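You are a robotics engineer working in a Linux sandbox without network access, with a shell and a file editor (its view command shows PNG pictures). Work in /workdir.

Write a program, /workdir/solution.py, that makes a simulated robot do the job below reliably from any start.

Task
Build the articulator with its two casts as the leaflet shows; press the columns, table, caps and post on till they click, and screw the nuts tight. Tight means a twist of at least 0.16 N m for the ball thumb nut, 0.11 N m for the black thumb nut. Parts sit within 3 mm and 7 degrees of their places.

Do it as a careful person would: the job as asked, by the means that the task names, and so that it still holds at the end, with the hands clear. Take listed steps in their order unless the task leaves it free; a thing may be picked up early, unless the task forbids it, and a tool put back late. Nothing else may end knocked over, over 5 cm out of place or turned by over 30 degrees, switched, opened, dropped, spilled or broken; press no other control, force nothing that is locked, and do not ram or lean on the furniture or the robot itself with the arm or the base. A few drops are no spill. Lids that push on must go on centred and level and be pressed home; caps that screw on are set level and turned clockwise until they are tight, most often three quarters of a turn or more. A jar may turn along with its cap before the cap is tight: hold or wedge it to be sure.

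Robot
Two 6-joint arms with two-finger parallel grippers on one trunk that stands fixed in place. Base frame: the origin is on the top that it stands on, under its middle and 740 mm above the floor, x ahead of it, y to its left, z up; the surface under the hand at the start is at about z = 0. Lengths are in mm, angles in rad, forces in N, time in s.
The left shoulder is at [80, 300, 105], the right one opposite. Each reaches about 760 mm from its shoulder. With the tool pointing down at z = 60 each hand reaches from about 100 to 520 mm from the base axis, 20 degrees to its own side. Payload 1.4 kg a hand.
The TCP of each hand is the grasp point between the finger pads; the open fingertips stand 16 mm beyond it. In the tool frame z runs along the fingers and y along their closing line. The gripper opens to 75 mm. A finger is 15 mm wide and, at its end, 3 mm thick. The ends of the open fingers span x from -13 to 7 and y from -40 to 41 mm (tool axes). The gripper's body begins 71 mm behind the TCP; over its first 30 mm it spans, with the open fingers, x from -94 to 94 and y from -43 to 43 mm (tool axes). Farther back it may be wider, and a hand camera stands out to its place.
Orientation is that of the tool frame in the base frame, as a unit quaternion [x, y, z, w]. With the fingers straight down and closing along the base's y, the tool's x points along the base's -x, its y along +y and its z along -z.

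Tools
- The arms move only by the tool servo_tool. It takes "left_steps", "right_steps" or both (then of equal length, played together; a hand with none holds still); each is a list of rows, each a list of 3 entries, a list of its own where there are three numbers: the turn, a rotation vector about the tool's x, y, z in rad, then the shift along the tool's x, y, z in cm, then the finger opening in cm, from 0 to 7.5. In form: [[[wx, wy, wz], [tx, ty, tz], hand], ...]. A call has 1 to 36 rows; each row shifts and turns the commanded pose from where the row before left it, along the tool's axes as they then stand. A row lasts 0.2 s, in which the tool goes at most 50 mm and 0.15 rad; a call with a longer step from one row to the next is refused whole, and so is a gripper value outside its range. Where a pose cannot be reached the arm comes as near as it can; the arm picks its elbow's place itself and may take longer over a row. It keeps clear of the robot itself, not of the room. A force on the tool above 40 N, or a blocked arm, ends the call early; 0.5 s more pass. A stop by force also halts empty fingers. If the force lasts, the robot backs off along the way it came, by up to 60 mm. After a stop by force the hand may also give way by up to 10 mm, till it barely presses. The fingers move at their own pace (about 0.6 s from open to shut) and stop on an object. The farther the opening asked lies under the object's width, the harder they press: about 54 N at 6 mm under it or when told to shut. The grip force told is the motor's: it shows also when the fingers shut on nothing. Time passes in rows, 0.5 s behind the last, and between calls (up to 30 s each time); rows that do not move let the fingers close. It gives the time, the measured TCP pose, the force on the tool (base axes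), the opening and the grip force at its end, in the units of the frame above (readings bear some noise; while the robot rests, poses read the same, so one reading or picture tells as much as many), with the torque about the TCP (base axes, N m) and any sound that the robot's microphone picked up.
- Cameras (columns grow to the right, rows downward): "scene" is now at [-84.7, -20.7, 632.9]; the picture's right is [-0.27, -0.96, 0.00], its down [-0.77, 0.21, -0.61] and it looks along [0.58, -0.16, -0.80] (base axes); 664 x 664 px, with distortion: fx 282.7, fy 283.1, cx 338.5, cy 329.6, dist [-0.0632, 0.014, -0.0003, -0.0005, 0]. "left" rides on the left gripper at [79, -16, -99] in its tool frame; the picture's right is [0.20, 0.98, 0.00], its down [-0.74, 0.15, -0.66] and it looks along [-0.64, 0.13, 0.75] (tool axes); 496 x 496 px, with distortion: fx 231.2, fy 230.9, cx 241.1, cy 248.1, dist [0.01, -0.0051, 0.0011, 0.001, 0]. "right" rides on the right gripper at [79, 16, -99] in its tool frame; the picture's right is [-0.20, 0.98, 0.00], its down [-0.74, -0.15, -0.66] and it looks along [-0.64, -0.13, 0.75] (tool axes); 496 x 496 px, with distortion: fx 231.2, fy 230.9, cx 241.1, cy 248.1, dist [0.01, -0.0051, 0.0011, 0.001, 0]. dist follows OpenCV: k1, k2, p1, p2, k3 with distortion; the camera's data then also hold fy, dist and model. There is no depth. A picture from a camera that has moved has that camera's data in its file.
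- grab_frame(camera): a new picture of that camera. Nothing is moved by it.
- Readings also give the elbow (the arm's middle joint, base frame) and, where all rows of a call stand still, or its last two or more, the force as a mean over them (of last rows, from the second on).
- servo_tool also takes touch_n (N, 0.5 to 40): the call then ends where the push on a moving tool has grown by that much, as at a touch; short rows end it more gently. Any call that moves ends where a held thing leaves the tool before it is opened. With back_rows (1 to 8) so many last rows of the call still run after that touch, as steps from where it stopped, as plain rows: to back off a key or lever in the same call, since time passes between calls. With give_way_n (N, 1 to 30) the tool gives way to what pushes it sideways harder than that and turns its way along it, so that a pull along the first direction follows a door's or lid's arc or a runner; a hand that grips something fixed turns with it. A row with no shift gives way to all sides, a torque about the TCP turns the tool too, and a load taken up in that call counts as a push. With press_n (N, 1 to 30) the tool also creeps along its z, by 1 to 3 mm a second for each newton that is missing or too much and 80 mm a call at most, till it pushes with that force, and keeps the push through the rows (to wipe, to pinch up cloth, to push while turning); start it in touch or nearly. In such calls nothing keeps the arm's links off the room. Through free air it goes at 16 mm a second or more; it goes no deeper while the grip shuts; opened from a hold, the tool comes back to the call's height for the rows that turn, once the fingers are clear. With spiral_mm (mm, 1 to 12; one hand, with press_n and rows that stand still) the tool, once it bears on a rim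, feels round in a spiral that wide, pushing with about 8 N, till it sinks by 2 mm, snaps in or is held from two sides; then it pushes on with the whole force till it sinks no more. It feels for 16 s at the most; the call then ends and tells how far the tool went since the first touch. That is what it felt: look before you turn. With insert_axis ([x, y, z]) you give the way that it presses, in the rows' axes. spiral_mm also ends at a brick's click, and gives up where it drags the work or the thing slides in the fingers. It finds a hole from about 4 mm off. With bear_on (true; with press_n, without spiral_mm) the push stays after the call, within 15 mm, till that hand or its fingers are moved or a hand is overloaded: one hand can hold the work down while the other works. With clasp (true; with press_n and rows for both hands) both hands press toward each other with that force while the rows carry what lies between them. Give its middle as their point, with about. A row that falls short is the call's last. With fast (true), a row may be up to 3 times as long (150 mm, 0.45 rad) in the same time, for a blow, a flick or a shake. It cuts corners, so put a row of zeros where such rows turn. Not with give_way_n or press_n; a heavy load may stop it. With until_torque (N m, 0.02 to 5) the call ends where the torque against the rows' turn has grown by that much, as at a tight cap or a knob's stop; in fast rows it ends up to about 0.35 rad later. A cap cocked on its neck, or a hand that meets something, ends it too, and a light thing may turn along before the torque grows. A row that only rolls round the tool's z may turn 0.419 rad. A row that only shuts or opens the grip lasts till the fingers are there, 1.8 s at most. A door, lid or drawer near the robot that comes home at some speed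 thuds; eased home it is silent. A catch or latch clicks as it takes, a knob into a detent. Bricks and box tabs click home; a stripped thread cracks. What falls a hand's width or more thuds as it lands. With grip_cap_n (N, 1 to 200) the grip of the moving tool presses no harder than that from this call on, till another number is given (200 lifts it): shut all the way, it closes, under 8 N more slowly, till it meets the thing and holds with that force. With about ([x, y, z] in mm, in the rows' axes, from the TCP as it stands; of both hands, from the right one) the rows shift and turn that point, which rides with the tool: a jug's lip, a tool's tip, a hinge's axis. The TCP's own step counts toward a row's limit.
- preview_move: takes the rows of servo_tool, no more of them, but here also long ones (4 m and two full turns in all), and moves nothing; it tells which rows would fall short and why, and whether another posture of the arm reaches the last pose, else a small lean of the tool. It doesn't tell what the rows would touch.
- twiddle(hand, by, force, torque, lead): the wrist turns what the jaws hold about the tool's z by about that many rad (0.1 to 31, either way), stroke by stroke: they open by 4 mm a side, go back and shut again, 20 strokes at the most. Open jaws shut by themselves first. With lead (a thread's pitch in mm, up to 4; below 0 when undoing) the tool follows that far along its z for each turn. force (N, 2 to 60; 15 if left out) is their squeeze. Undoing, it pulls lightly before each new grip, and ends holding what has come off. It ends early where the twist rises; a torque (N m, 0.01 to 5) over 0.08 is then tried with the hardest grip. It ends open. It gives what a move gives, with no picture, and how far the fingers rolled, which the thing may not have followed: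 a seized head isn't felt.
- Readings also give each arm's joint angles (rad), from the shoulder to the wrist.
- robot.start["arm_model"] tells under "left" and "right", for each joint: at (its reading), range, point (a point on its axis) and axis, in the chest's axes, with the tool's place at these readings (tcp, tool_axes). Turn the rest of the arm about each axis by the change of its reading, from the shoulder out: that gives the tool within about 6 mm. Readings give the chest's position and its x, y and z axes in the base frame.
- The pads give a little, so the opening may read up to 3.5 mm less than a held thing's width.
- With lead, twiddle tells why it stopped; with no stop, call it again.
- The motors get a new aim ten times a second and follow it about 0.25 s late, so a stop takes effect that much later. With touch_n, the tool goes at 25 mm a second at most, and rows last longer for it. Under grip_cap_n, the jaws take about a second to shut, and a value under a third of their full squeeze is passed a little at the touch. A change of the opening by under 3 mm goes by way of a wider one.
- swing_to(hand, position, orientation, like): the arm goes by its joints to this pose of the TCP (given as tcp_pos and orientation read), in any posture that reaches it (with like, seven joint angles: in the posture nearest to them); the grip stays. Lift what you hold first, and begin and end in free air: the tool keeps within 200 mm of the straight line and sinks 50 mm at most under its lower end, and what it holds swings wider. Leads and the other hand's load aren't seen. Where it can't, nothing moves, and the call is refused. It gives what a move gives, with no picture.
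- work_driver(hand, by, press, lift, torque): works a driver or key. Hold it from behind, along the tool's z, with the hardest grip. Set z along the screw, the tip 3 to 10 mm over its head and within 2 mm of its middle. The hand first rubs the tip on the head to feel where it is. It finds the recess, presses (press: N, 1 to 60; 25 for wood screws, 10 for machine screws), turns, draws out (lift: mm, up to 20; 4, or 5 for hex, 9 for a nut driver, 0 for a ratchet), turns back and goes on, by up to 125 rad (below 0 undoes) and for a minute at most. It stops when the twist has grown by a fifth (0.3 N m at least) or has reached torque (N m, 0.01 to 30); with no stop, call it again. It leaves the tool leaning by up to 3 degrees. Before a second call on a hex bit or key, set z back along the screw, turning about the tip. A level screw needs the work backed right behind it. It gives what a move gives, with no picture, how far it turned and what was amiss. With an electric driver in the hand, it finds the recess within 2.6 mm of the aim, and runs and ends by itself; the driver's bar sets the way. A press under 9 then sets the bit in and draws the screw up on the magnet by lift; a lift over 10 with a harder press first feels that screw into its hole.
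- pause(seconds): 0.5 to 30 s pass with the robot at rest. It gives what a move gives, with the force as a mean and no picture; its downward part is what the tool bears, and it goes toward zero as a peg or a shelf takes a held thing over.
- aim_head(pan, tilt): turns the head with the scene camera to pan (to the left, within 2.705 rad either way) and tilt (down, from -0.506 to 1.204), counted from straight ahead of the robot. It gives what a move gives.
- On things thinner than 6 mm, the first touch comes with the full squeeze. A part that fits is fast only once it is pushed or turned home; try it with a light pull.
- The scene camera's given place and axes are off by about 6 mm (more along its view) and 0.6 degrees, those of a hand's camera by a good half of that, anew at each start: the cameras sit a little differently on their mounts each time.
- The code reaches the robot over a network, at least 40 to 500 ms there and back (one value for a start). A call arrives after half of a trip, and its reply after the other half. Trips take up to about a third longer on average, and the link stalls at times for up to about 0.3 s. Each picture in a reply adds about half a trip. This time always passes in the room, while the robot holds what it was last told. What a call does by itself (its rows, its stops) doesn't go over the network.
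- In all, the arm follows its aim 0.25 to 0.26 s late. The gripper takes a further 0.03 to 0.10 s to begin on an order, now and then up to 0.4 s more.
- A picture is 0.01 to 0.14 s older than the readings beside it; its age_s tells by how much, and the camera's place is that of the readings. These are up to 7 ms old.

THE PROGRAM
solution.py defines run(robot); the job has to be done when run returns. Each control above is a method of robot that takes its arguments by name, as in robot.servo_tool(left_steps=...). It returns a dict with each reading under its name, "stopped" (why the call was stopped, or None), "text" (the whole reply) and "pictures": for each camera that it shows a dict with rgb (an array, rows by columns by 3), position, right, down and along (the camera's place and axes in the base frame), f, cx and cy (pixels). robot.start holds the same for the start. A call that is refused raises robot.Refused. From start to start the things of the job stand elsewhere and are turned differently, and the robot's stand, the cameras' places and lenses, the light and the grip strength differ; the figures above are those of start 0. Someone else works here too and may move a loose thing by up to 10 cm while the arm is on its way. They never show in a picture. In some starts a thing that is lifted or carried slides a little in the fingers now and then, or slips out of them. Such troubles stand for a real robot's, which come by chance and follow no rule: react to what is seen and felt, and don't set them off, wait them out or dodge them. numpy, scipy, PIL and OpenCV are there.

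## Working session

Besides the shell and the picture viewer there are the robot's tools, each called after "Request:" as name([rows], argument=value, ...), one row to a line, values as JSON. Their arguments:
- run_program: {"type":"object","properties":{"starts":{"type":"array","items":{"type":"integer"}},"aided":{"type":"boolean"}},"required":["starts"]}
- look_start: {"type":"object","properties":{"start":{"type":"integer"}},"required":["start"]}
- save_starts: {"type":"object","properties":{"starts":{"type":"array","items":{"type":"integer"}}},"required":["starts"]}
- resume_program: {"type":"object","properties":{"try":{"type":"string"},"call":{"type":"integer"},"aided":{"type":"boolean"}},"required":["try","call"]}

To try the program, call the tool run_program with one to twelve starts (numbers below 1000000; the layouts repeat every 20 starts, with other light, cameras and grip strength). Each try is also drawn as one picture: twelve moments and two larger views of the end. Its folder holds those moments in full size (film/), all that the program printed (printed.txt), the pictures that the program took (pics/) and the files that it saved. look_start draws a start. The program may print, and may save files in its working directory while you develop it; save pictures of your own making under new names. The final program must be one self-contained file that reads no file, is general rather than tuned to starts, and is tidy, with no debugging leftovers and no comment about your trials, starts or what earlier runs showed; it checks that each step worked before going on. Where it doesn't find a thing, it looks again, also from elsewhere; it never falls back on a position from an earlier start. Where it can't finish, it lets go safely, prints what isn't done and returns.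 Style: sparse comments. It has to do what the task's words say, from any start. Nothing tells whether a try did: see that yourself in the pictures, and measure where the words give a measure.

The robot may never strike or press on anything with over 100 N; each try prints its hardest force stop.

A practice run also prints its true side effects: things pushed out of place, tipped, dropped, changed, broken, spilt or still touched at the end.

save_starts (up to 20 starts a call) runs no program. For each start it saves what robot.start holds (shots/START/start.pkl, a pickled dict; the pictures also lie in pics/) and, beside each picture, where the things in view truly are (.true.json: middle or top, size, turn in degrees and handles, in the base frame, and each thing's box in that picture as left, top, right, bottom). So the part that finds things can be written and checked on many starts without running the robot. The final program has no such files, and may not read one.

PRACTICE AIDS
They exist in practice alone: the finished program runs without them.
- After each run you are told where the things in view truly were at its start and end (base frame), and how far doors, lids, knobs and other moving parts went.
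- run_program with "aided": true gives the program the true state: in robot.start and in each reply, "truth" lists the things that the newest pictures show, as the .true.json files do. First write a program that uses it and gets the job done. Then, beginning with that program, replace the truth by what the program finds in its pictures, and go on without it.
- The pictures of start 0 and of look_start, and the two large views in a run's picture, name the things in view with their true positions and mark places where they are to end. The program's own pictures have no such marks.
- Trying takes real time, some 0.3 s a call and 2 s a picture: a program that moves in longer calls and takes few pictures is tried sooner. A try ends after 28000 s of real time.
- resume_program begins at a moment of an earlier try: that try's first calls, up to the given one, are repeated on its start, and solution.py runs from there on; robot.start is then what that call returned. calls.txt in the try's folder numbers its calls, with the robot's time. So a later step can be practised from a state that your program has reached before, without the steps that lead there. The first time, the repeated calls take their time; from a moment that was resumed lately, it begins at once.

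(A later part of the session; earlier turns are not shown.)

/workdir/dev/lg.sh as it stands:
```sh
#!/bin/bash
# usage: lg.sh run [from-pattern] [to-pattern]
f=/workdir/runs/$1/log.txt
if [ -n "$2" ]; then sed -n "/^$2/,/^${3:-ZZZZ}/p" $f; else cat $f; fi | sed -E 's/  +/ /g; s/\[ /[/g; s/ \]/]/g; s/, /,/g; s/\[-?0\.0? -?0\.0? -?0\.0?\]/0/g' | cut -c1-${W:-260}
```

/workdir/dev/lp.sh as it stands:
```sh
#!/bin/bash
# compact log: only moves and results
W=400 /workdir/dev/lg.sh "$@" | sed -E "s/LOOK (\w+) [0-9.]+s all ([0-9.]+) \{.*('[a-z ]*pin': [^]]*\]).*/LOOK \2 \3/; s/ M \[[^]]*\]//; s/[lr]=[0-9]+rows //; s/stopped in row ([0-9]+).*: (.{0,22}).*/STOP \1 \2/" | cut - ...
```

```bash
cd /workdir; dev/lp.sh 020_start67 "550 " ZZZ | head -120; cat dev/pins.py; python3 dev/pins.py 019 020
```

```text
550 LOOK 0.92 'right lock pin': [0.93,114.93,0.29,0.43]
 seen [0.69 1.33 27.67] [2.64 -0.58 -0.03]
551 t1122 [17.7 -0.2 -10.1] 0 g0 -> [306.0,-123.5,200.2] F [1.2,-1.3,1.3] gap 12.6 51.8
552 LOOK 0.93 'right lock pin': [0.95,119.1,0.3,0.46]
 off [-0.71 0.44 -3.44] [1.26 -0.4 -0.01] in hand [-40.9 -0.6 36.53]
553 t1125 [-14.8 0.6 8.5] [0. -0.02 0.] g0 touch_n=14 -> [307.8,-122.5,186.4] F [-0.7,-2.5,1.6] gap 12.6 52.2
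554 LOOK 0.93 'right lock pin': [0.95,116.63,0.28,0.44]
 seen [0.53 1.16 31.01] [1.04 -0.13 -0.01]
555 t1127 [-9.6 0. 5.8] 0 g0 touch_n=14 -> [307.4,-123.3,181.8] F [-4.8,-6.8,8.3] gap 12.6 51.8
556 LOOK 0.91 'right lock pin': [0.95,114.84,0.26,0.43]
 seen [0.38 2.09 27.74] [3. 0.06 -0.01]
557 t1129 [-0.3 0. 0.6] [0. 0.01 -0.] g0 touch_n=14 -> [307.0,-122.7,182.9] F [0.3,-2.9,-0.6] gap 12.6 51.8 STOP 4 the force on the tool 
558 LOOK 0.91 'right lock pin': [0.96,112.85,0.26,0.42]
 seen [0.49 0.91 27.86] [1.4 -0.56 -0.01]
559 t1132 [-8.6 -0.1 4.5] [-0. 0.01 -0.] g0 touch_n=14 -> [306.9,-123.1,183.2] F [-0.1,-2.0,-0.6] gap 12.6 52.1 STOP 3 the force on the tool 
560 LOOK 0.92 'right lock pin': [0.96,114.78,0.25,0.43]
 seen [0. 1.12 28.23] [1.9 -0.18 -0.01]
561 t1134 [-8.9 -0.6 4.7] 0 g0 touch_n=14 -> [306.8,-123.0,183.3] F [-0.9,-2.9,-0.5] gap 12.6 52.1 STOP 3 the force on the tool 
562 LOOK 0.92 'right lock pin': [0.98,114.79,0.27,0.43]
 seen [0.27 1.25 28.37] [1.95 -0.39 -0.02]
563 t1137 [15.8 0.1 -11.7] 0 g0 -> [305.3,-124.8,202.2] F [4.3,-2.9,1.1] gap 12.6 51.4
564 LOOK 0.93 'right lock pin': [0.91,118.45,0.26,0.46]
 off [-1.45 2. -0.83] [1.22 -0.37 -0.01] in hand [-41.37 -0.53 35.39]
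565 t1140 [-16.7 0.9 8.1] [0. -0.01 0.] g0 touch_n=14 -> [307.6,-125.8,185.1] F [-2.8,2.8,-0.5] gap 12.6 51.9
566 LOOK 0.91 'right lock pin': [0.98,115.78,0.27,0.43]
 seen [-0.43 -0.03 30.64] [1.14 0.02 -0.01]
567 t1142 [-9.5 0.3 6.2] 0 g0 touch_n=14 -> [306.9,-124.2,182.0] F [0.0,-2.2,9.2] gap 12.6 52.1
568 LOOK 0.90 'right lock pin': [0.99,116.87,0.24,0.43]
 seen [0.55 2.11 28.75] [3.51 -0.16 -0.02]
569 t1144 [0.2 -0.5 1.7] 0 g0 touch_n=14 -> [306.8,-123.7,182.0] F [-2.4,-5.4,10.9] gap 12.6 52.0
570 LOOK 0.90 'right lock pin': [0.98,114.87,0.26,0.43]
 seen [0.42 1.51 28.76] [2.84 -0.24 -0.02]
571 t1146 [0.3 -0.2 0.5] [0. 0.01 -0.] g0 touch_n=14 -> [307.0,-123.5,183.5] F [-1.5,-2.8,0.0] gap 12.6 52.2 STOP 4 the force on the tool 
572 LOOK 0.90 'right lock pin': [0.97,115.79,0.25,0.43]
 seen [0.38 1.11 29.27] [2.35 0.11 -0.01]
573 t1149 [-9.5 -0.4 5.3] [0. 0.01 -0.] g0 touch_n=14 -> [306.7,-123.9,184.5] F [0.4,-1.4,-3.0] gap 12.6 52.2 STOP 3 the force on the tool 
574 LOOK 0.90 'right lock pin': [0.98,115.68,0.24,0.43]
 seen [0.14 1.73 30.08] [3.17 0.18 -0.01]
575 t1152 [15. -1.7 -10.4] 0 g0 -> [304.9,-125.1,203.2] F [0.4,-0.3,2.5] gap 12.6 51.9
576 LOOK 0.91 'right lock pin': [0.97,120.44,0.24,0.46]
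 off [-0.23 1.75 0.68] [1.92 0.07 -0.01] in hand [-41.82 -0.5 34.39]
577 t1154 [-17.4 -0. 8.6] [0. -0.02 -0.] g0 touch_n=14 -> [305.8,-124.1,185.3] F [2.7,-0.5,2.8] gap 12.6 51.7
578 LOOK 0.90 'right lock pin': [0.96,121.88,0.24,0.46]
 seen [-0.34 0.72 30.87] [1.36 -0.6 -0.01]
579 t1156 [-9.2 1.3 6.3] 0 g0 touch_n=14 -> [306.1,-122.4,184.1] F [-1.5,-5.3,-0.6] gap 12.6 52.0 STOP 4 the force on the tool 
580 LOOK 0.89 'right lock pin': [1.0,118.76,0.22,0.45]
 seen [0.22 1.87 29.29] [1.49 -0.37 -0.01]
581 t1159 [-9.6 -0.4 6.] [0. 0.01 -0.] g0 touch_n=14 -> [306.2,-122.3,184.2] F [0.2,-4.5,-0.2] gap 12.6 52.0 STOP 3 the force on the tool 
582 LOOK 0.90 'right lock pin': [0.98,118.6,0.25,0.45]
 seen [0.29 1.48 29.64] [1.4 -0.38 -0.01]
583 t1161 [-10.2 -0.2 5.2] [0. 0.01 0.] g0 touch_n=14 -> [306.2,-123.4,185.3] F [-1.0,-2.8,-1.0] gap 12.6 52.2 STOP 3 the force on the tool 
584 LOOK 0.90 'right lock pin': [1.0,117.56,0.22,0.45]
 seen [0.06 2.09 31.17] [3.11 0.05 -0.01]
585 t1163 [-11.5 -0.3 5.3] [0. 0.01 0.] g0 touch_n=14 -> [305.9,-125.0,186.4] F [-1.5,-2.5,-1.5] gap 12.6 51.7 STOP 4 the force on the tool 
586 LOOK 0.90 'right lock pin': [1.0,117.43,0.24,0.45]
 seen [0.48 2.64 32.8] [5.22 -0.4 -0.04]
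587 t1166 [13.3 0.8 -8.8] [-0. 0.01 0.] g0 -> [307.1,-127.5,202.0] F [0.2,-1.1,2.9] gap 12.6 51.9
588 LOOK 0.91 'right lock pin': [0.95,120.32,0.28,0.46]
 off [0.81 2.13 0.24] [4.85 -0.25 -0.04] in hand [-43.11 -0.45 32.45]
589 t1168 [0.6 0.2 1.3] [0. -0.05 0.] g0 -> [305.8,-127.1,202.2] F [1.4,-0.3,0.7] gap 12.6 51.9
590 LOOK 0.91 'right lock pin': [0.97,120.25,0.28,0.46]
 off [-0.64 -0.44 -0.14] [1.83 -0.07 -0.01] in hand [-43.2 -0.45 32.37]
591 t1171 [-16.6 0.4 8.8] [0. -0.02 0.] g0 touch_n=14 -> [307.3,-124.1,186.0] F [-0.5,-0.5,2.2] gap 12.6 51.8
592 LOOK 0.90 'right lock pin': [0.99,119.15,0.29,0.45]
 seen [0.48 1.06 31.85] [1.32 -0.23 -0.01]
593 t1173 [-10. -0.2 5.3] [-0. 0.01 0.] g0 touch_n=14 -> [306.4,-124.3,184.5] F [1.5,-7.2,9.3] gap 12.6 51.6
594 LOOK 0.88 'right lock pin': [0.96,121.19,0.3,0.45]
 seen [0.51 2.38 32.03] [3.72 -0.07 -0.02]
595 t1176 [-0.4 -0.5 1.4] [0. 0.01 0.] g0 touch_n=14 -> [306.3,-124.4,186.7] F [0.4,-2.6,-2.6] gap 12.6 52.4 STOP 6 the force on the tool 
596 LOOK 0.87 'right lock pin': [0.97,120.72,0.31,0.45]
 seen [0.33 1.65 32.94] [3.25 -0.01 -0.02]
597 t1178 [-13.2 -0.4 5.8] [0. 0.01 -0.] g0 touch_n=14 -> [306.2,-124.4,187.6] F [-0.3,-3.3,-2.2] gap 12.6 52.0 STOP 4 the force on the tool 
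598 LOOK 0.90 'right lock pin': [0.98,121.76,0.29,0.46]
 seen [0.46 1.82 33.65] [3.75 0.03 -0.02]
599 t1180 [-14.3 -0.5 5.7] [0. 0.01 0.] g0 touch_n=14 -> [306.2,-123.9,187.7] F [-0.5,-3.5,-1.9] gap 12.6 51.6 STOP 3 the force on the tool 
600 LOOK 0.89 'right lock pin': [0.98,121.76,0.27,0.46]
 seen [0.42 1.84 33.9] [3.43 -0.05 -0.02]
601 t1183 [44.5 0.9 -19.] [-0.01 0.06 0.] g0 -> [306.0,-127.4,232.1] F [0.1,1.2,-2.6] gap 12.6 52.1
the right lock pin does not go on
ADD right lock pin
SNAP 601
602 t1188 [-83.8 -208.2 103.2] [0.73 -0.87 -1.03] g0 -> [167.3,-211.0,66.6] F [-0.3,-0.8,1.9] gap 12.6 51.7
603 LOOK 0.79 'right lock pin': [0.95,124.6,0.81,0.47]
604 t1190 [-6.1 42.8 0.1] [0.02 -0. -0.] g0 -> [189.9,-173.5,66.6] F [-0.2,0.2,-0.4] gap 12.6 51.8
605 LOOK 0.80 'right lock pin': [0.99,121.92,0.85,0.47]
606 t1192 [-3.7 -1.6 11.7] 0 g0 -> [190.4,-175.5,55.0] F [-0.6,1.1,2.4] gap 12.6 51.5
607 LOOK 0.80 'right lock pin': [0.98,125.59,0.82,0.48]
 off [-0.55 0.94 0.34] [-0.08 -0.06 -0.07] in hand [-44.27 -0.7 29.69]
608 t1194 [-2.4 -0.9 10.2] 0 g0 touch_n=10 -> [190.3,-175.9,46.2] F [-0.2,1.4,8.3] gap 12.6 52.0
609 t1197 [5.6 1.4 -24.7] [-0. 0.01 -0.] g22 -> [191.1,-176.4,67.4] F [-0.1,0.4,-3.0] gap 21.7 0.0
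610 LOOK 0.78 'right lock pin': [0.68,180.01,0.79,0.88]
ADD right lock pin
SNAP 610
 plan 0.9s right c1.37 grip0 pitch 40 slant 18 yaw 155
611 t1207 [-127.5 112.2 -55.2] [-0.59 -0.86 -3.15] g28 -> [176.3,-164.4,89.8] F [0.8,0.2,1.4] gap 27.7 0.1
612 t1208 [-2.3 6.6 3.8] [-0.04 0. -0.02] g28 -> [171.6,-169.4,84.9] F [1.6,1.8,-0.3] gap 27.7 0.0
613 LOOK 0.79 'right lock pin': [0.63,175.89,0.81,0.91]
614 t1210 [-8.5 3.9 36.8] [-0. -0. -0.01] g28 -> [171.1,-175.1,46.1] F [-1.4,0.4,2.3] gap 27.7 0.1
615 LOOK 0.84 'right lock pin': [0.55,220.34,0.85,0.92]
616 t1212 [-0.8 -1.4 4.8] 0 g28 -> [172.8,-173.0,41.6] F [-1.1,-0.9,1.8] gap 27.7 0.1
617 t1213 0 0 g0 grip_cap_n=200 -> [172.8,-172.9,41.4] F [-0.2,-0.3,0.5] gap 0.1 35.0
missed the right lock pin
618 t1215 [8.4 -1.1 -28.6] [-0.01 -0. -0.] g30 -> [171.9,-171.2,69.6] F [0.1,-0.4,-2.9] gap 30.0 0.0
ADD right lock pin
SNAP 618
 plan 0.9s right c1.65 grip0 pitch 32 slant 26 yaw 157
619 t1218 [1.7 1.9 -8.9] [0.01 0.14 0.] g28 -> [169.1,-172.7,77.9] F [0.9,-3.2,-0.3] gap 27.9 0.0
620 LOOK 0.84 'right lock pin': [0.71,176.16,0.69,0.91]
621 t1220 [-10. 2.1 32.6] [0.01 0.01 -0.01] g28 -> [175.3,-175.3,45.5] F [-0.7,-0.7,2.0] gap 27.9 0.2
622 LOOK right 0.3s all 0.87 {}
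623 t1222 [-3.4 1.5 5.8] [0.01 0. -0.02] g28 -> [174.1,-176.8,38.4] F [0.6,2.8,0.4] gap 27.9 0.1
624 t1223 0 0 g0 grip_cap_n=200 -> [175.3,-176.3,38.7] F [1.1,-1.0,0.5] gap 0.0 39.8
missed the right lock pin
625 t1225 [13.8 -2.2 -26.9] [0.01 0.01 0.] g30 -> [174.5,-175.3,69.0] F [1.4,0.3,-2.6] gap 29.8 0.1
ADD right lock pin
SNAP 625
 plan 0.9s right c1.95 grip0 pitch 32 slant 28 yaw 159
626 t1228 [2.5 0.7 -8.9] [-0.01 0.01 -0.01] g28 -> [172.6,-176.7,78.2] F [1.4,1.7,-1.6] gap 27.8 0.2
627 LOOK 0.84 'right lock pin': [0.76,152.38,0.69,0.91]
628 t1230 [-15.8 2.8 31.6] [-0.01 0. 0.01] g28 -> [172.7,-178.6,42.4] F [-0.1,-0.5,1.6] gap 27.8 0.0
import re,glob,sys
for f in sorted(sum([glob.glob('runs/%s_start*/log.txt'%r) for r in sys.argv[1:]],[])):
    cur=None; out={}; first=False
    for l in open(f):
        l=re.sub(' +',' ',l.strip())
        if l.startswith('ADD '): cur=l[4:]
        elif cur and 'pin' in cur:
            o=out.setdefault(cur,[])
            v=[float(x) for x in re.findall(r'-?\d+\.?\d*',l)]
            if l.startswith('plan') and 'pitch' in l: o.append('p'+re.search(r'pitch (\d+)',l).group(1))
            if l.startswith('off'): off=v;first=True
            if l.startswith('seen') and first:
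                first=False;ok=v[2]<(36 if 'lock' in cur else 93)
                if len(o)<6: o.append(f"{'IN' if ok else 'x'}({off[0]:.1f},{off[1]:.1f}>{v[0]:.1f},{v[1]:.1f}{'' if ok else ',%.1f'%v[2]})")
    print(f[5:8]+f[14:16],' | '.join(k[0].upper()+' '+' '.join(v) for k,v in out.items() if 'lock' in k))
01948 L p16 IN(-1.9,-0.3>-0.1,0.4) | R p24 IN(-0.9,0.1>0.6,0.8)
01949 L p16 IN(-0.9,-0.8>0.4,0.6) | R p24 x(-2.1,-1.0>-0.4,-0.6,40.4) x(-0.2,-1.3>-0.4,-1.1,40.6) x(-1.6,-1.8>0.0,-1.2,40.6) IN(0.1,-0.5>0.8,1.6) p32
01950 L p16 IN(-0.1,-0.6>1.0,0.1) | R p24 IN(-0.5,0.2>0.9,0.7)
01951 L p16 IN(-0.3,-0.3>-0.0,0.1) | R p24 x(-1.1,-0.6>-1.3,0.2,40.2) x(-0.8,-0.8>1.8,-1.2,40.3) x(0.0,0.1>-0.9,-0.9,40.3) IN(0.8,-0.3>0.4,0.8)
01952 L p16 IN(-1.3,-0.7>0.1,0.3) | R p24 x(-0.5,0.1>0.8,-0.4,40.1) x(0.9,-1.1>0.1,-0.2,40.3) x(0.5,-0.0>-0.8,-1.5,40.4) IN(0.9,-0.6>0.5,1.4)
01953 L p16 IN(-1.1,-2.0>0.9,0.5) | R p24 IN(0.2,0.9>1.2,4.3)
01954 L p16 x(-2.1,-0.4>-1.6,0.9,40.2) IN(-1.9,-0.3>1.1,0.5) | R p24 IN(-1.0,0.3>0.2,0.4)
01955 L p16 IN(-2.2,-1.5>-0.1,0.5) | R p24 x(-1.2,0.2>0.5,-0.6,40.5) IN(-0.0,-0.5>0.2,0.9)
01956 L p16 IN(-1.1,-0.4>0.1,0.4) | R p24 IN(-1.8,0.6>0.3,0.9)
01957 L p16 x(-2.6,-0.9>-1.7,-1.4,40.3) IN(-0.9,-0.7>0.5,0.7)
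01958 L p16 IN(-1.4,-0.9>0.1,0.4) | R p24 x(0.1,-0.9>0.7,-0.2,40.3) x(1.2,0.0>0.0,-0.1,40.3) x(-0.4,-0.6>-0.2,-1.2,40.3) IN(0.2,0.4>0.3,1.7)
01959 L p16 IN(-1.1,-1.7>0.9,1.4) | R p24 x(-1.4,-0.7>-0.0,-1.0,40.2) IN(0.8,-1.3>1.0,0.9)
02060 L p16 x(-2.3,-1.6>-1.6,-0.9,40.6) IN(-1.5,-0.9>0.2,0.7) | R p24 x(-1.6,0.7>-2.4,-0.1,40.4) IN(-3.1,0.2>0.1,1.0)
02061 L p16 IN(-1.1,-0.6>-0.2,0.1) | R p24 IN(-0.4,1.1>-0.0,0.9)
02062 L p16 IN(-0.5,-1.2>0.9,0.7) | R p24 IN(-0.1,-0.1>0.3,0.8)
02063 L p16 x(-3.1,-1.5>-2.0,-0.4,40.6) IN(-1.9,0.2>-0.1,0.1) | R p24 x(-0.7,-1.5>0.4,1.6,40.1) x(-1.7,0.7>-1.3,-0.9,40.0) x(-1.1,-0.8>1.0,-0.5,39.5) x(1.1,-1.4>1.6,6.5,38.9) x(-1.3,2.8>-1.8,0.6,43.4)
02064 L p16 IN(-0.9,-2.6>1.4,2.6) | R p24 IN(-0.9,-0.2>0.7,0.9)
02065 L p16 IN(-0.5,-1.7>0.4,0.6) | R p24 x(-0.4,-0.0>-0.4,0.2,39.8) x(-0.2,0.3>-0.2,0.3,39.9) x(0.1,-0.1>-0.5,-2.2,40.0) IN(1.7,-0.7>0.5,1.9)
02066 L p16 x(-0.3,-1.4>-0.3,-1.6,40.2) IN(1.1,-1.1>1.1,0.5) | R p24 IN(0.5,0.5>0.6,0.7)
02067 L p16 IN(-0.8,-1.1>0.2,0.4) | R p24 x(-0.3,-0.1>-0.0,0.2,39.9) x(0.0,-0.9>-1.0,0.7,40.3) x(-1.6,-0.2>0.0,-0.3,40.0) x(-0.9,-1.6>0.2,6.4,39.4) x(-1.1,-1.2>-0.1,6.2,39.4) p56 p40 p32 p32
02068 L p16 IN(-0.0,-0.3>0.2,0.4) | R p24 IN(0.1,0.3>0.2,0.9)
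02069 L p16 IN(-1.1,-0.1>0.3,0.9) | R p24 x(-0.7,0.1>0.9,0.0,40.1) x(1.9,-0.3>-0.6,-0.6,40.2) x(-0.3,0.2>-1.5,-1.7,40.2) IN(0.1,-0.7>1.1,1.4)
02070 L p16 IN(-1.7,-0.0>0.4,1.5) | R p24 IN(-1.4,-0.7>1.1,2.0)
02071 L p16 IN(-0.8,-0.8>0.4,0.8) | R p24 x(0.2,-0.1>0.4,-1.0,40.5) IN(-0.2,-1.1>0.7,1.2)
```

```bash
cd /workdir; cat dev/zo.py; cat dev/ov.py; cat dev/rp.py; python3 dev/ov.py 020_start67 3 496 None 458 460 468 530 532 613
```

```text
"""zo.py run x0,y0,x1,y1(in ov px) size n n n : raw (top) and overlay (bottom)"""
exec(open('/workdir/dev/lib.py').read())
run,crop,size=sys.argv[1],eval(sys.argv[2]),int(sys.argv[3]);CC={};top=[];bot=[]
for a in sys.argv[4:]:
    r,n=(a.split(':') if ':' in a else (run,a));n=int(n)
    C=CC.get(r) or CC.setdefault(r,calls(r));rgb=np.asarray(C[n][2]['pictures'][C[n][1]['camera']]['rgb'])
    im=Image.fromarray(cv2.resize((255*(rgb/255.)**.75).astype(np.uint8),None,fx=2,fy=2,interpolation=cv2.INTER_CUBIC)).rotate(180)
    h=size*(crop[3]-crop[1])//(crop[2]-crop[0])
    top.append(im.crop(crop).resize((size,h),Image.BICUBIC));bot.append(Image.open(f'/workdir/runs/{r}/ov/{n:04d}.jpg').crop(crop).resize((size,h),Image.BICUBIC))
tile(top+bot,len(top))
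import sys
from PIL import Image
# usage: ov.py run cols size x0,y0,x1,y1 n n n
run,cols,size,crop=sys.argv[1],int(sys.argv[2]),int(sys.argv[3]),eval(sys.argv[4])
import glob
fs=[]
for a in sys.argv[5:]:
    r,n=(a.split(':') if ':' in a else (run,a))
    fs.append(f'/workdir/runs/{r}/ov/{int(n.rstrip("f")):04d}{"f" if n.endswith("f") else ""}.jpg')
ims=[Image.open(f) for f in fs];ims=[i.crop(crop) if crop else i for i in ims]
ims=[i.resize((size,size*i.height//i.width),Image.LANCZOS) for i in ims]
h=max(i.height for i in ims);W=Image.new('RGB',(cols*size,h*((len(ims)+cols-1)//cols)))
for k,i in enumerate(ims): W.paste(i,(k%cols*size,k//cols*h))
W.save('/workdir/pics/a.png')
exec(open('/workdir/dev/u2.py').read().split("if __name__")[0])
class Done(BaseException): pass
class Tape:
    class Refused(Exception): pass
    def __init__(s,run,n,upto=1e9):
        s.C=CALLS.get(run) or CALLS.setdefault(run,calls(run));s.start,s.n,s.upto=s.C[0],n,upto
    def __getattr__(s,name):
        def call(**k):
            s.n+=1
            if s.n>s.upto or s.n>=len(s.C) or s.C[s.n][0]!=name: raise Done
            return s.C[s.n][2]
        return call
def jobat(run,n,upto=1e9):
    r=Tape(run,n,upto);w=snapworld(run,n);_,arms,eyes,rest,_=pickle.load(open(f'/workdir/runs/{run}/snap/{n:04d}.pkl','rb'))
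    A=Arms(r,w);vars(A).update(arms);E=Eyes(r,w,A);vars(E).update(eyes);J=make(Job,dict(rest,world=w,arms=A,eyes=E));J.tape=r
    return J
def snaps(run,name):
    L=open(f'/workdir/runs/{run}/log.txt').read().split('\n')
    return [int(L[i+1].split()[1]) for i,l in enumerate(L) if l=='ADD '+name]
def replay(run,n,name,upto=1e9):
    J=jobat(run,n,upto)
    try: J.add(name)
    except (Trouble,Defeat) as e: print('  !',e)
    except Done: print('  (tape ends at',J.tape.n,')')
    return J
def reshape(name,shape):
    SHAPES[name]=shape.done();PARTS[name]=PARTS[name]._replace(shape=SHAPES[name])
```

View /workdir/pics/a.png

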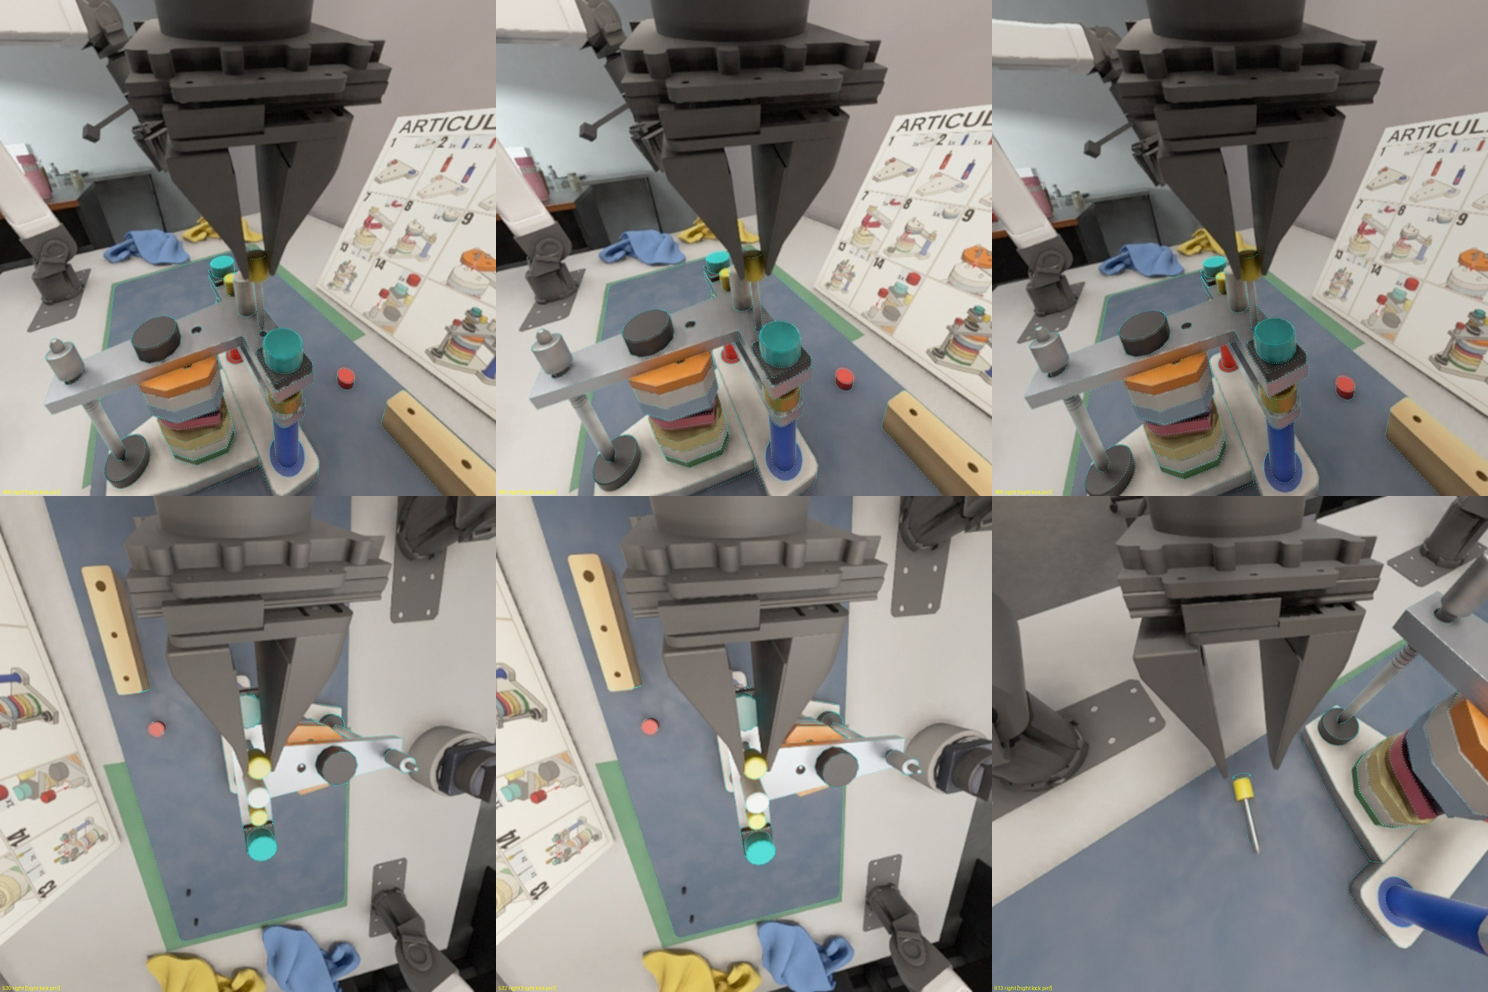

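```bash
cd /workdir; python3 dev/zo.py 020_start67 "440,460,600,720" 300 458 460 464 466 468; cp pics/a.png pics/b.png;  python3 dev/zo.py 020_start67 "400,460,640,760" 300 610 613 615 620 627
```

```text
(no output)
```

View /workdir/pics/b.png

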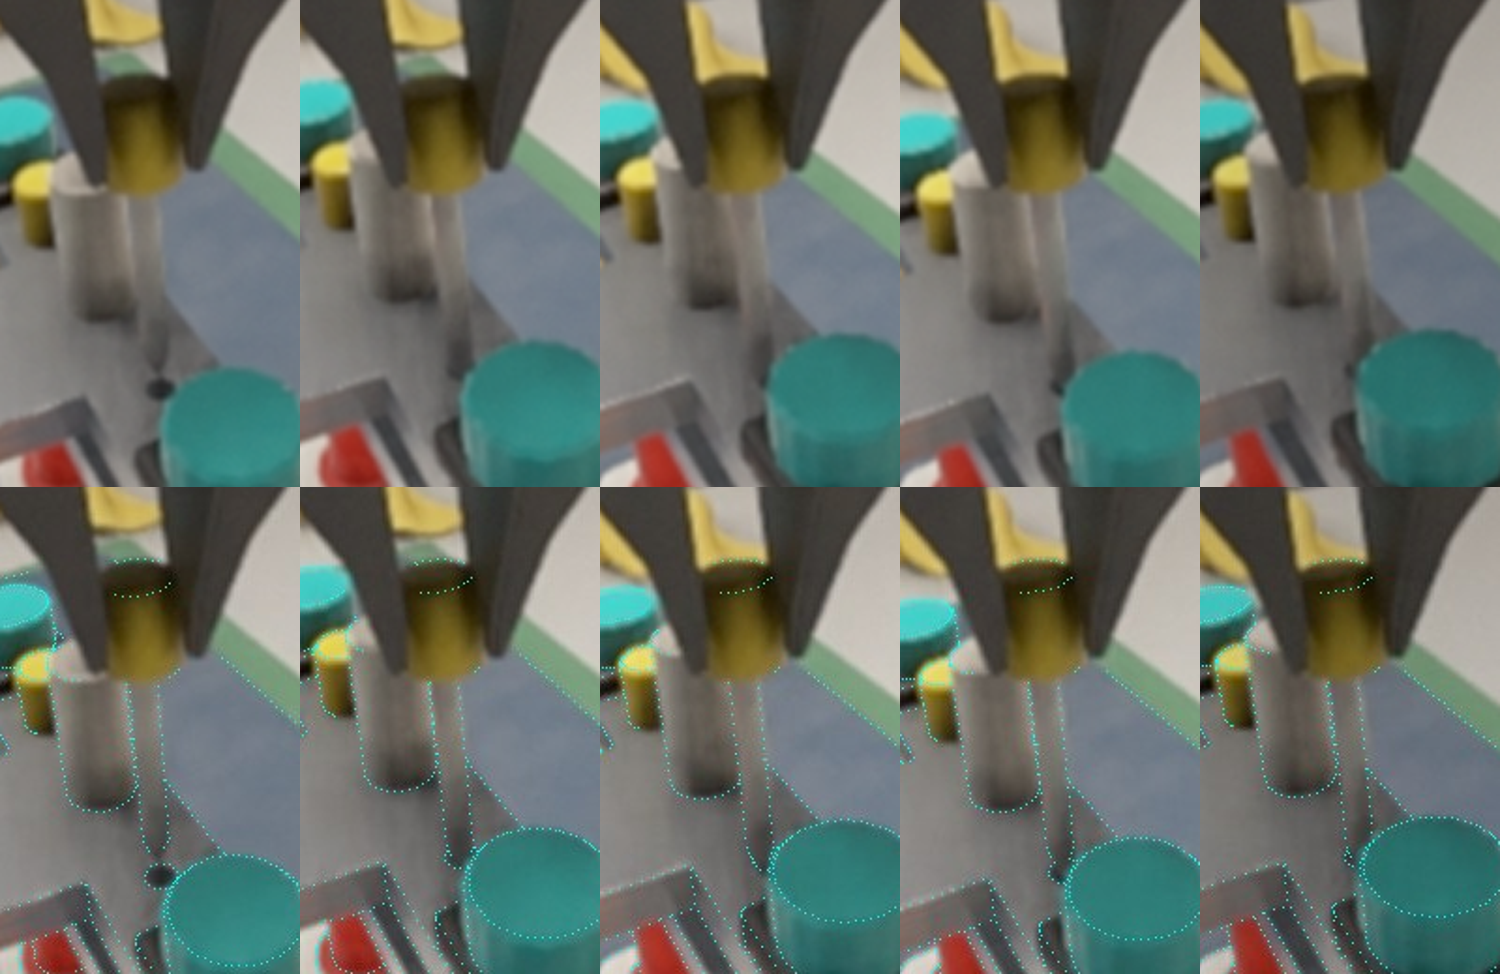

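View /workdir/pics/a.png

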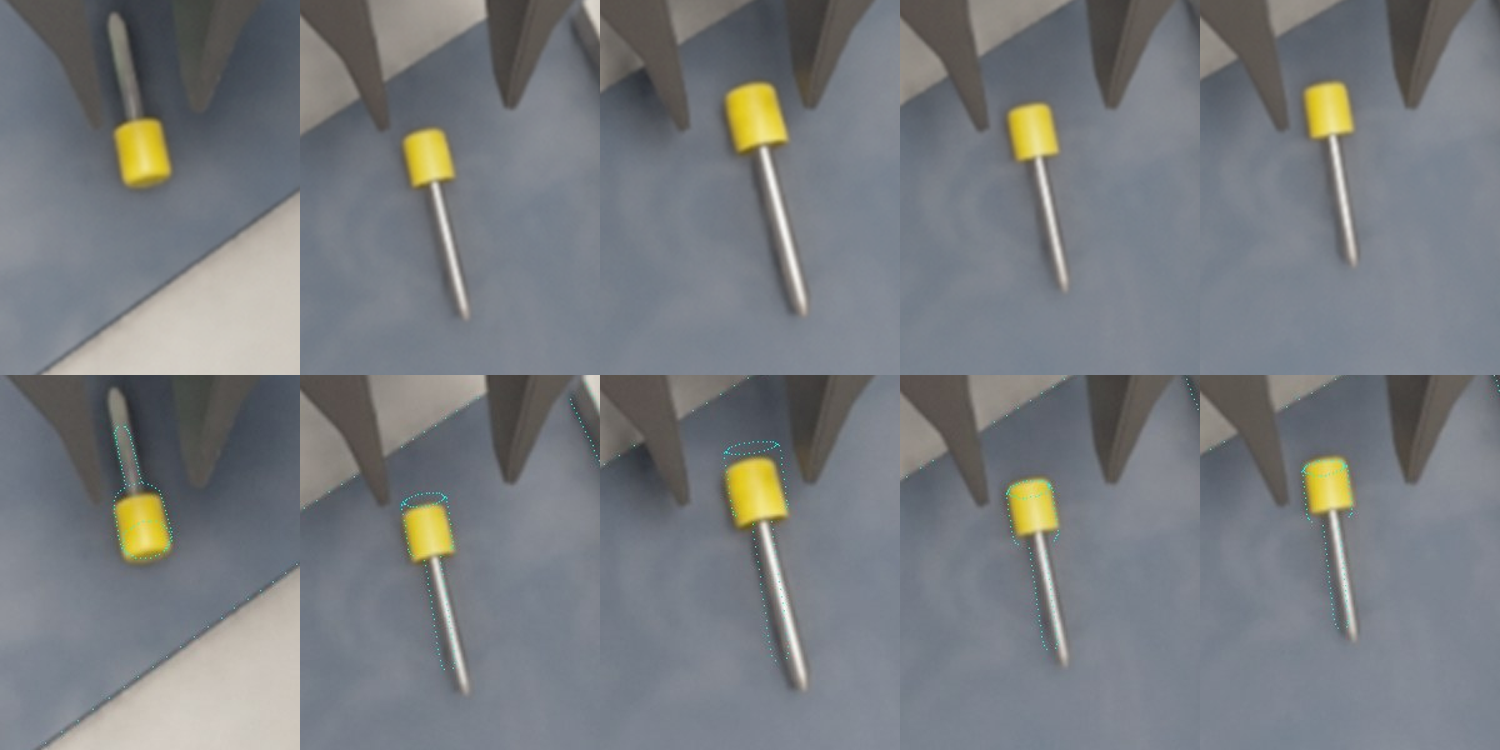

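```bash
cd /workdir; W=170 dev/lg.sh 020_start62 "ADD incisal table" "ADD lower cast" | head -70
```

```text
ADD incisal table
SNAP 199
 plan 0.3s left c0.15 grip0 pitch 0 slant 0 yaw -16
200 t503 r=27rows [266.7 -187.2 -115.4] [0.17 -0.25 2.77] g71 -> [309.9,-393.8,213.9] F [0.9,0.2,-0.8] M [-0.07,0.06,0.01] gap 70.6 0.1
201 t506 l=8rows [53.9 -243.4 146.1] [0.12 0.42 0.66] g46 -> [301.8,157.5,68.3] F [-0.6,1.1,1.7] M [0.0,0.07,-0.05] gap 45.4 0.0
202 LOOK left 0.3s all 0.83 {'red column': [0.73,29.75,0.29,0.09],'incisal table': [0.5,268.44,0.94,1.0]}
 FIND 2.9s {} still ['incisal table']
the incisal table is not where it was
203 t511 l=3rows [12.1 8. -69.6] [-0. 0. 0.03] g75 -> [295.7,168.1,136.1] F [0.3,-1.0,-2.0] M [0.01,-0.01,0.02] gap 74.8 0.1
204 LOOK left 0.2s all 0.91 {}
 FIND 2.7s {} still ['incisal table']
205 t517 l=7rows [-15.3 231.4 -82.5] [-0.13 -0.43 -0.68] g75 -> [310.8,391.8,216.5] F [-2.7,-1.2,-3.9] M [0.02,-0.04,0.01] gap 74.8 0.0
206 LOOK scene 0.3s all 0.91 {'blue column': [0.56,42.02,0.92,0.5]}
 FIND 3.3s {'incisal table': ([301,157],0,[0.97,90.51,0.88,1.0])} still []
207 t524 l=7rows [34.7 -240.1 76.] [0.13 0.43 0.7] g75 -> [303.0,159.1,139.5] F [-2.4,2.4,-0.2] M [0.01,-0.04,-0.05] gap 74.8 0.0
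208 LOOK left 0.2s all 0.89 {}
 FIND 2.8s {} still ['incisal table']
209 t530 l=7rows [-3.5 240.5 -82.2] [-0.14 -0.43 -0.7] g75 -> [310.8,391.7,217.0] F [-1.9,0.1,-3.3] M [-0.02,-0.05,0.02] gap 74.8 0.0
210 t532 r=4rows [109. 35.7 52.1] [-0.07 0.35 -0.23] g75 -> [234.2,-335.1,136.3] F [3.2,-1.0,2.4] M [-0.05,0.03,-0.06] gap 75.1 0.1
211 LOOK right 0.2s all 0.91 {}
 FIND 3.1s {} still ['incisal table']
212 t538 r=5rows [-16.8 193. 5.5] [-0.05 0.03 -0.56] g75 -> [226.1,-147.3,137.9] F [-3.4,-3.6,-2.6] M [0.01,-0.03,0.08] gap 75.1 0.2
213 LOOK right 0.2s all 0.93 {}
 FIND 2.9s {'incisal table': ([301,157],3,[0.98,126.21,0.89,1.0])} still []
ADD incisal table
SNAP 213
 plan 0.3s left c0.24 grip0 pitch 8 slant 6 yaw -75
214 t544 r=8rows [-78.5 -262. -77.5] [0.22 -0.39 0.76] g75 -> [312.3,-390.3,215.6] F [-2.2,0.5,-3.4] M [0.04,-0.03,-0.02] gap 75.1 0.1
215 t548 l=13rows [-59.5 -230.9 153.5] [0.37 0.23 1.66] g46 -> [302.1,159.0,68.8] F [-0.2,-0.4,3.4] M [0.06,0.01,0.03] gap 45.5 0.1
216 LOOK left 0.4s all 0.87 {'incisal table': [0.57,265.53,0.86,1.0]}
 FIND 3.0s {} still ['incisal table']
the incisal table is not where it was
217 t555 l=8rows [6.8 18.9 -70.7] [-0.01 0.11 -1.03] g75 -> [312.9,179.2,137.2] F [-5.4,2.2,-2.5] M [-0.05,-0.02,-0.05] gap 74.4 0.1
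218 LOOK left 0.3s all 0.91 {}
 FIND 2.9s {'incisal table': ([300,156],0,[0.85,220.74,0.98,1.0])} still []
ADD incisal table
SNAP 218
 plan 0.2s left c0.24 grip0 pitch 0 slant 0 yaw 25
219 t561 l=6rows [9.1 -21.8 70.4] [-0.01 -0. -0.72] g46 -> [299.4,157.8,67.8] F [3.3,-0.5,1.3] M [0.0,0.06,-0.04] gap 45.8 0.0
220 LOOK left 0.2s all 0.83 {'incisal table': [0.61,267.07,0.94,1.0]}
 FIND 2.8s {} still ['incisal table']
the incisal table is not where it was
221 t567 l=6rows [-15.4 24. -70.6] [0. -0. 0.7] g75 -> [316.4,182.1,138.1] F [0.1,-2.5,-0.5] M [0.01,-0.02,0.08] gap 74.4 0.0
222 LOOK left 0.2s all 0.90 {}
 FIND 2.9s {'incisal table': ([300,156],0,[0.88,224.89,0.98,1.0])} still []
ADD incisal table
SNAP 222
 plan 0.3s left c0.34 grip0 pitch 0 slant 0 yaw -111
223 t574 l=13rows [-18.6 -10.8 71.3] [-0. 0. 1.68] g46 -> [303.1,156.5,66.7] F [3.7,-1.8,1.7] M [0.0,0.01,0.06] gap 45.8 0.2
224 LOOK left 0.3s all 0.75 {'incisal table': [0.59,268.36,0.89,1.0]}
 FIND 3.0s {} still ['incisal table']
the incisal table is not where it was
225 t582 l=12rows [1.8 -11. -71.4] [0. -0. -1.61] g75 -> [303.0,156.7,138.3] F [-4.4,1.7,-3.1] M [0.0,-0.04,-0.05] gap 74.5 0.1
226 LOOK left 0.2s all 0.89 {'left ball nut': [0.57,69.04,0.82,0.25],'left lock pin': [0.23,22.47,0.55,0.14]}
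 FIND 2.8s {'incisal table': ([300,156],0,[0.78,213.21,0.98,1.0])} still []
ADD incisal table
SNAP 226
 plan 0.3s left c0.37 grip0 pitch 0 slant 0 yaw -51
227 t588 l=4rows [-1.6 1. 70.3] [-0. 0. 0.54] g46 -> [303.4,157.6,69.2] F [2.2,-0.4,1.8] M [0.01,0.03,0.07] gap 45.5 0.0
228 LOOK left 0.4s all 0.81 {'left ball nut': [0.58,205.61,0.85,0.67],'incisal table': [0.57,266.92,0.92,1.0]}
 FIND 3.0s {} still ['incisal table']
the incisal table is not where it was
229 t594 l=5rows [-10.2 14.3 -69.9] [0. 0. -0.57] g75 -> [322.5,161.1,136.8] F [-4.0,1.3,-3.3] M [-0.03,-0.03,-0.03] gap 74.6 0.0
230 LOOK left 0.1s all 0.91 {}
 FIND 2.9s {'incisal table': ([300,156],0,[0.86,231.44,0.97,1.0])} still []
ADD incisal table
SNAP 230
 plan 0.3s left c0.36 grip0 pitch 0 slant 0 yaw 68
231 t601 l=12rows [17.7 -6. 71.4] [-0. -0. -1.5] g46 -> [298.6,156.6,66.6] F [1.9,-1.1,-1.2] M [-0.04,0.04,-0.02] gap 45.9 0.0
232 LOOK left 0.2s all 0.85 {'incisal table': [0.8,268.95,0.98,1.0]}
```

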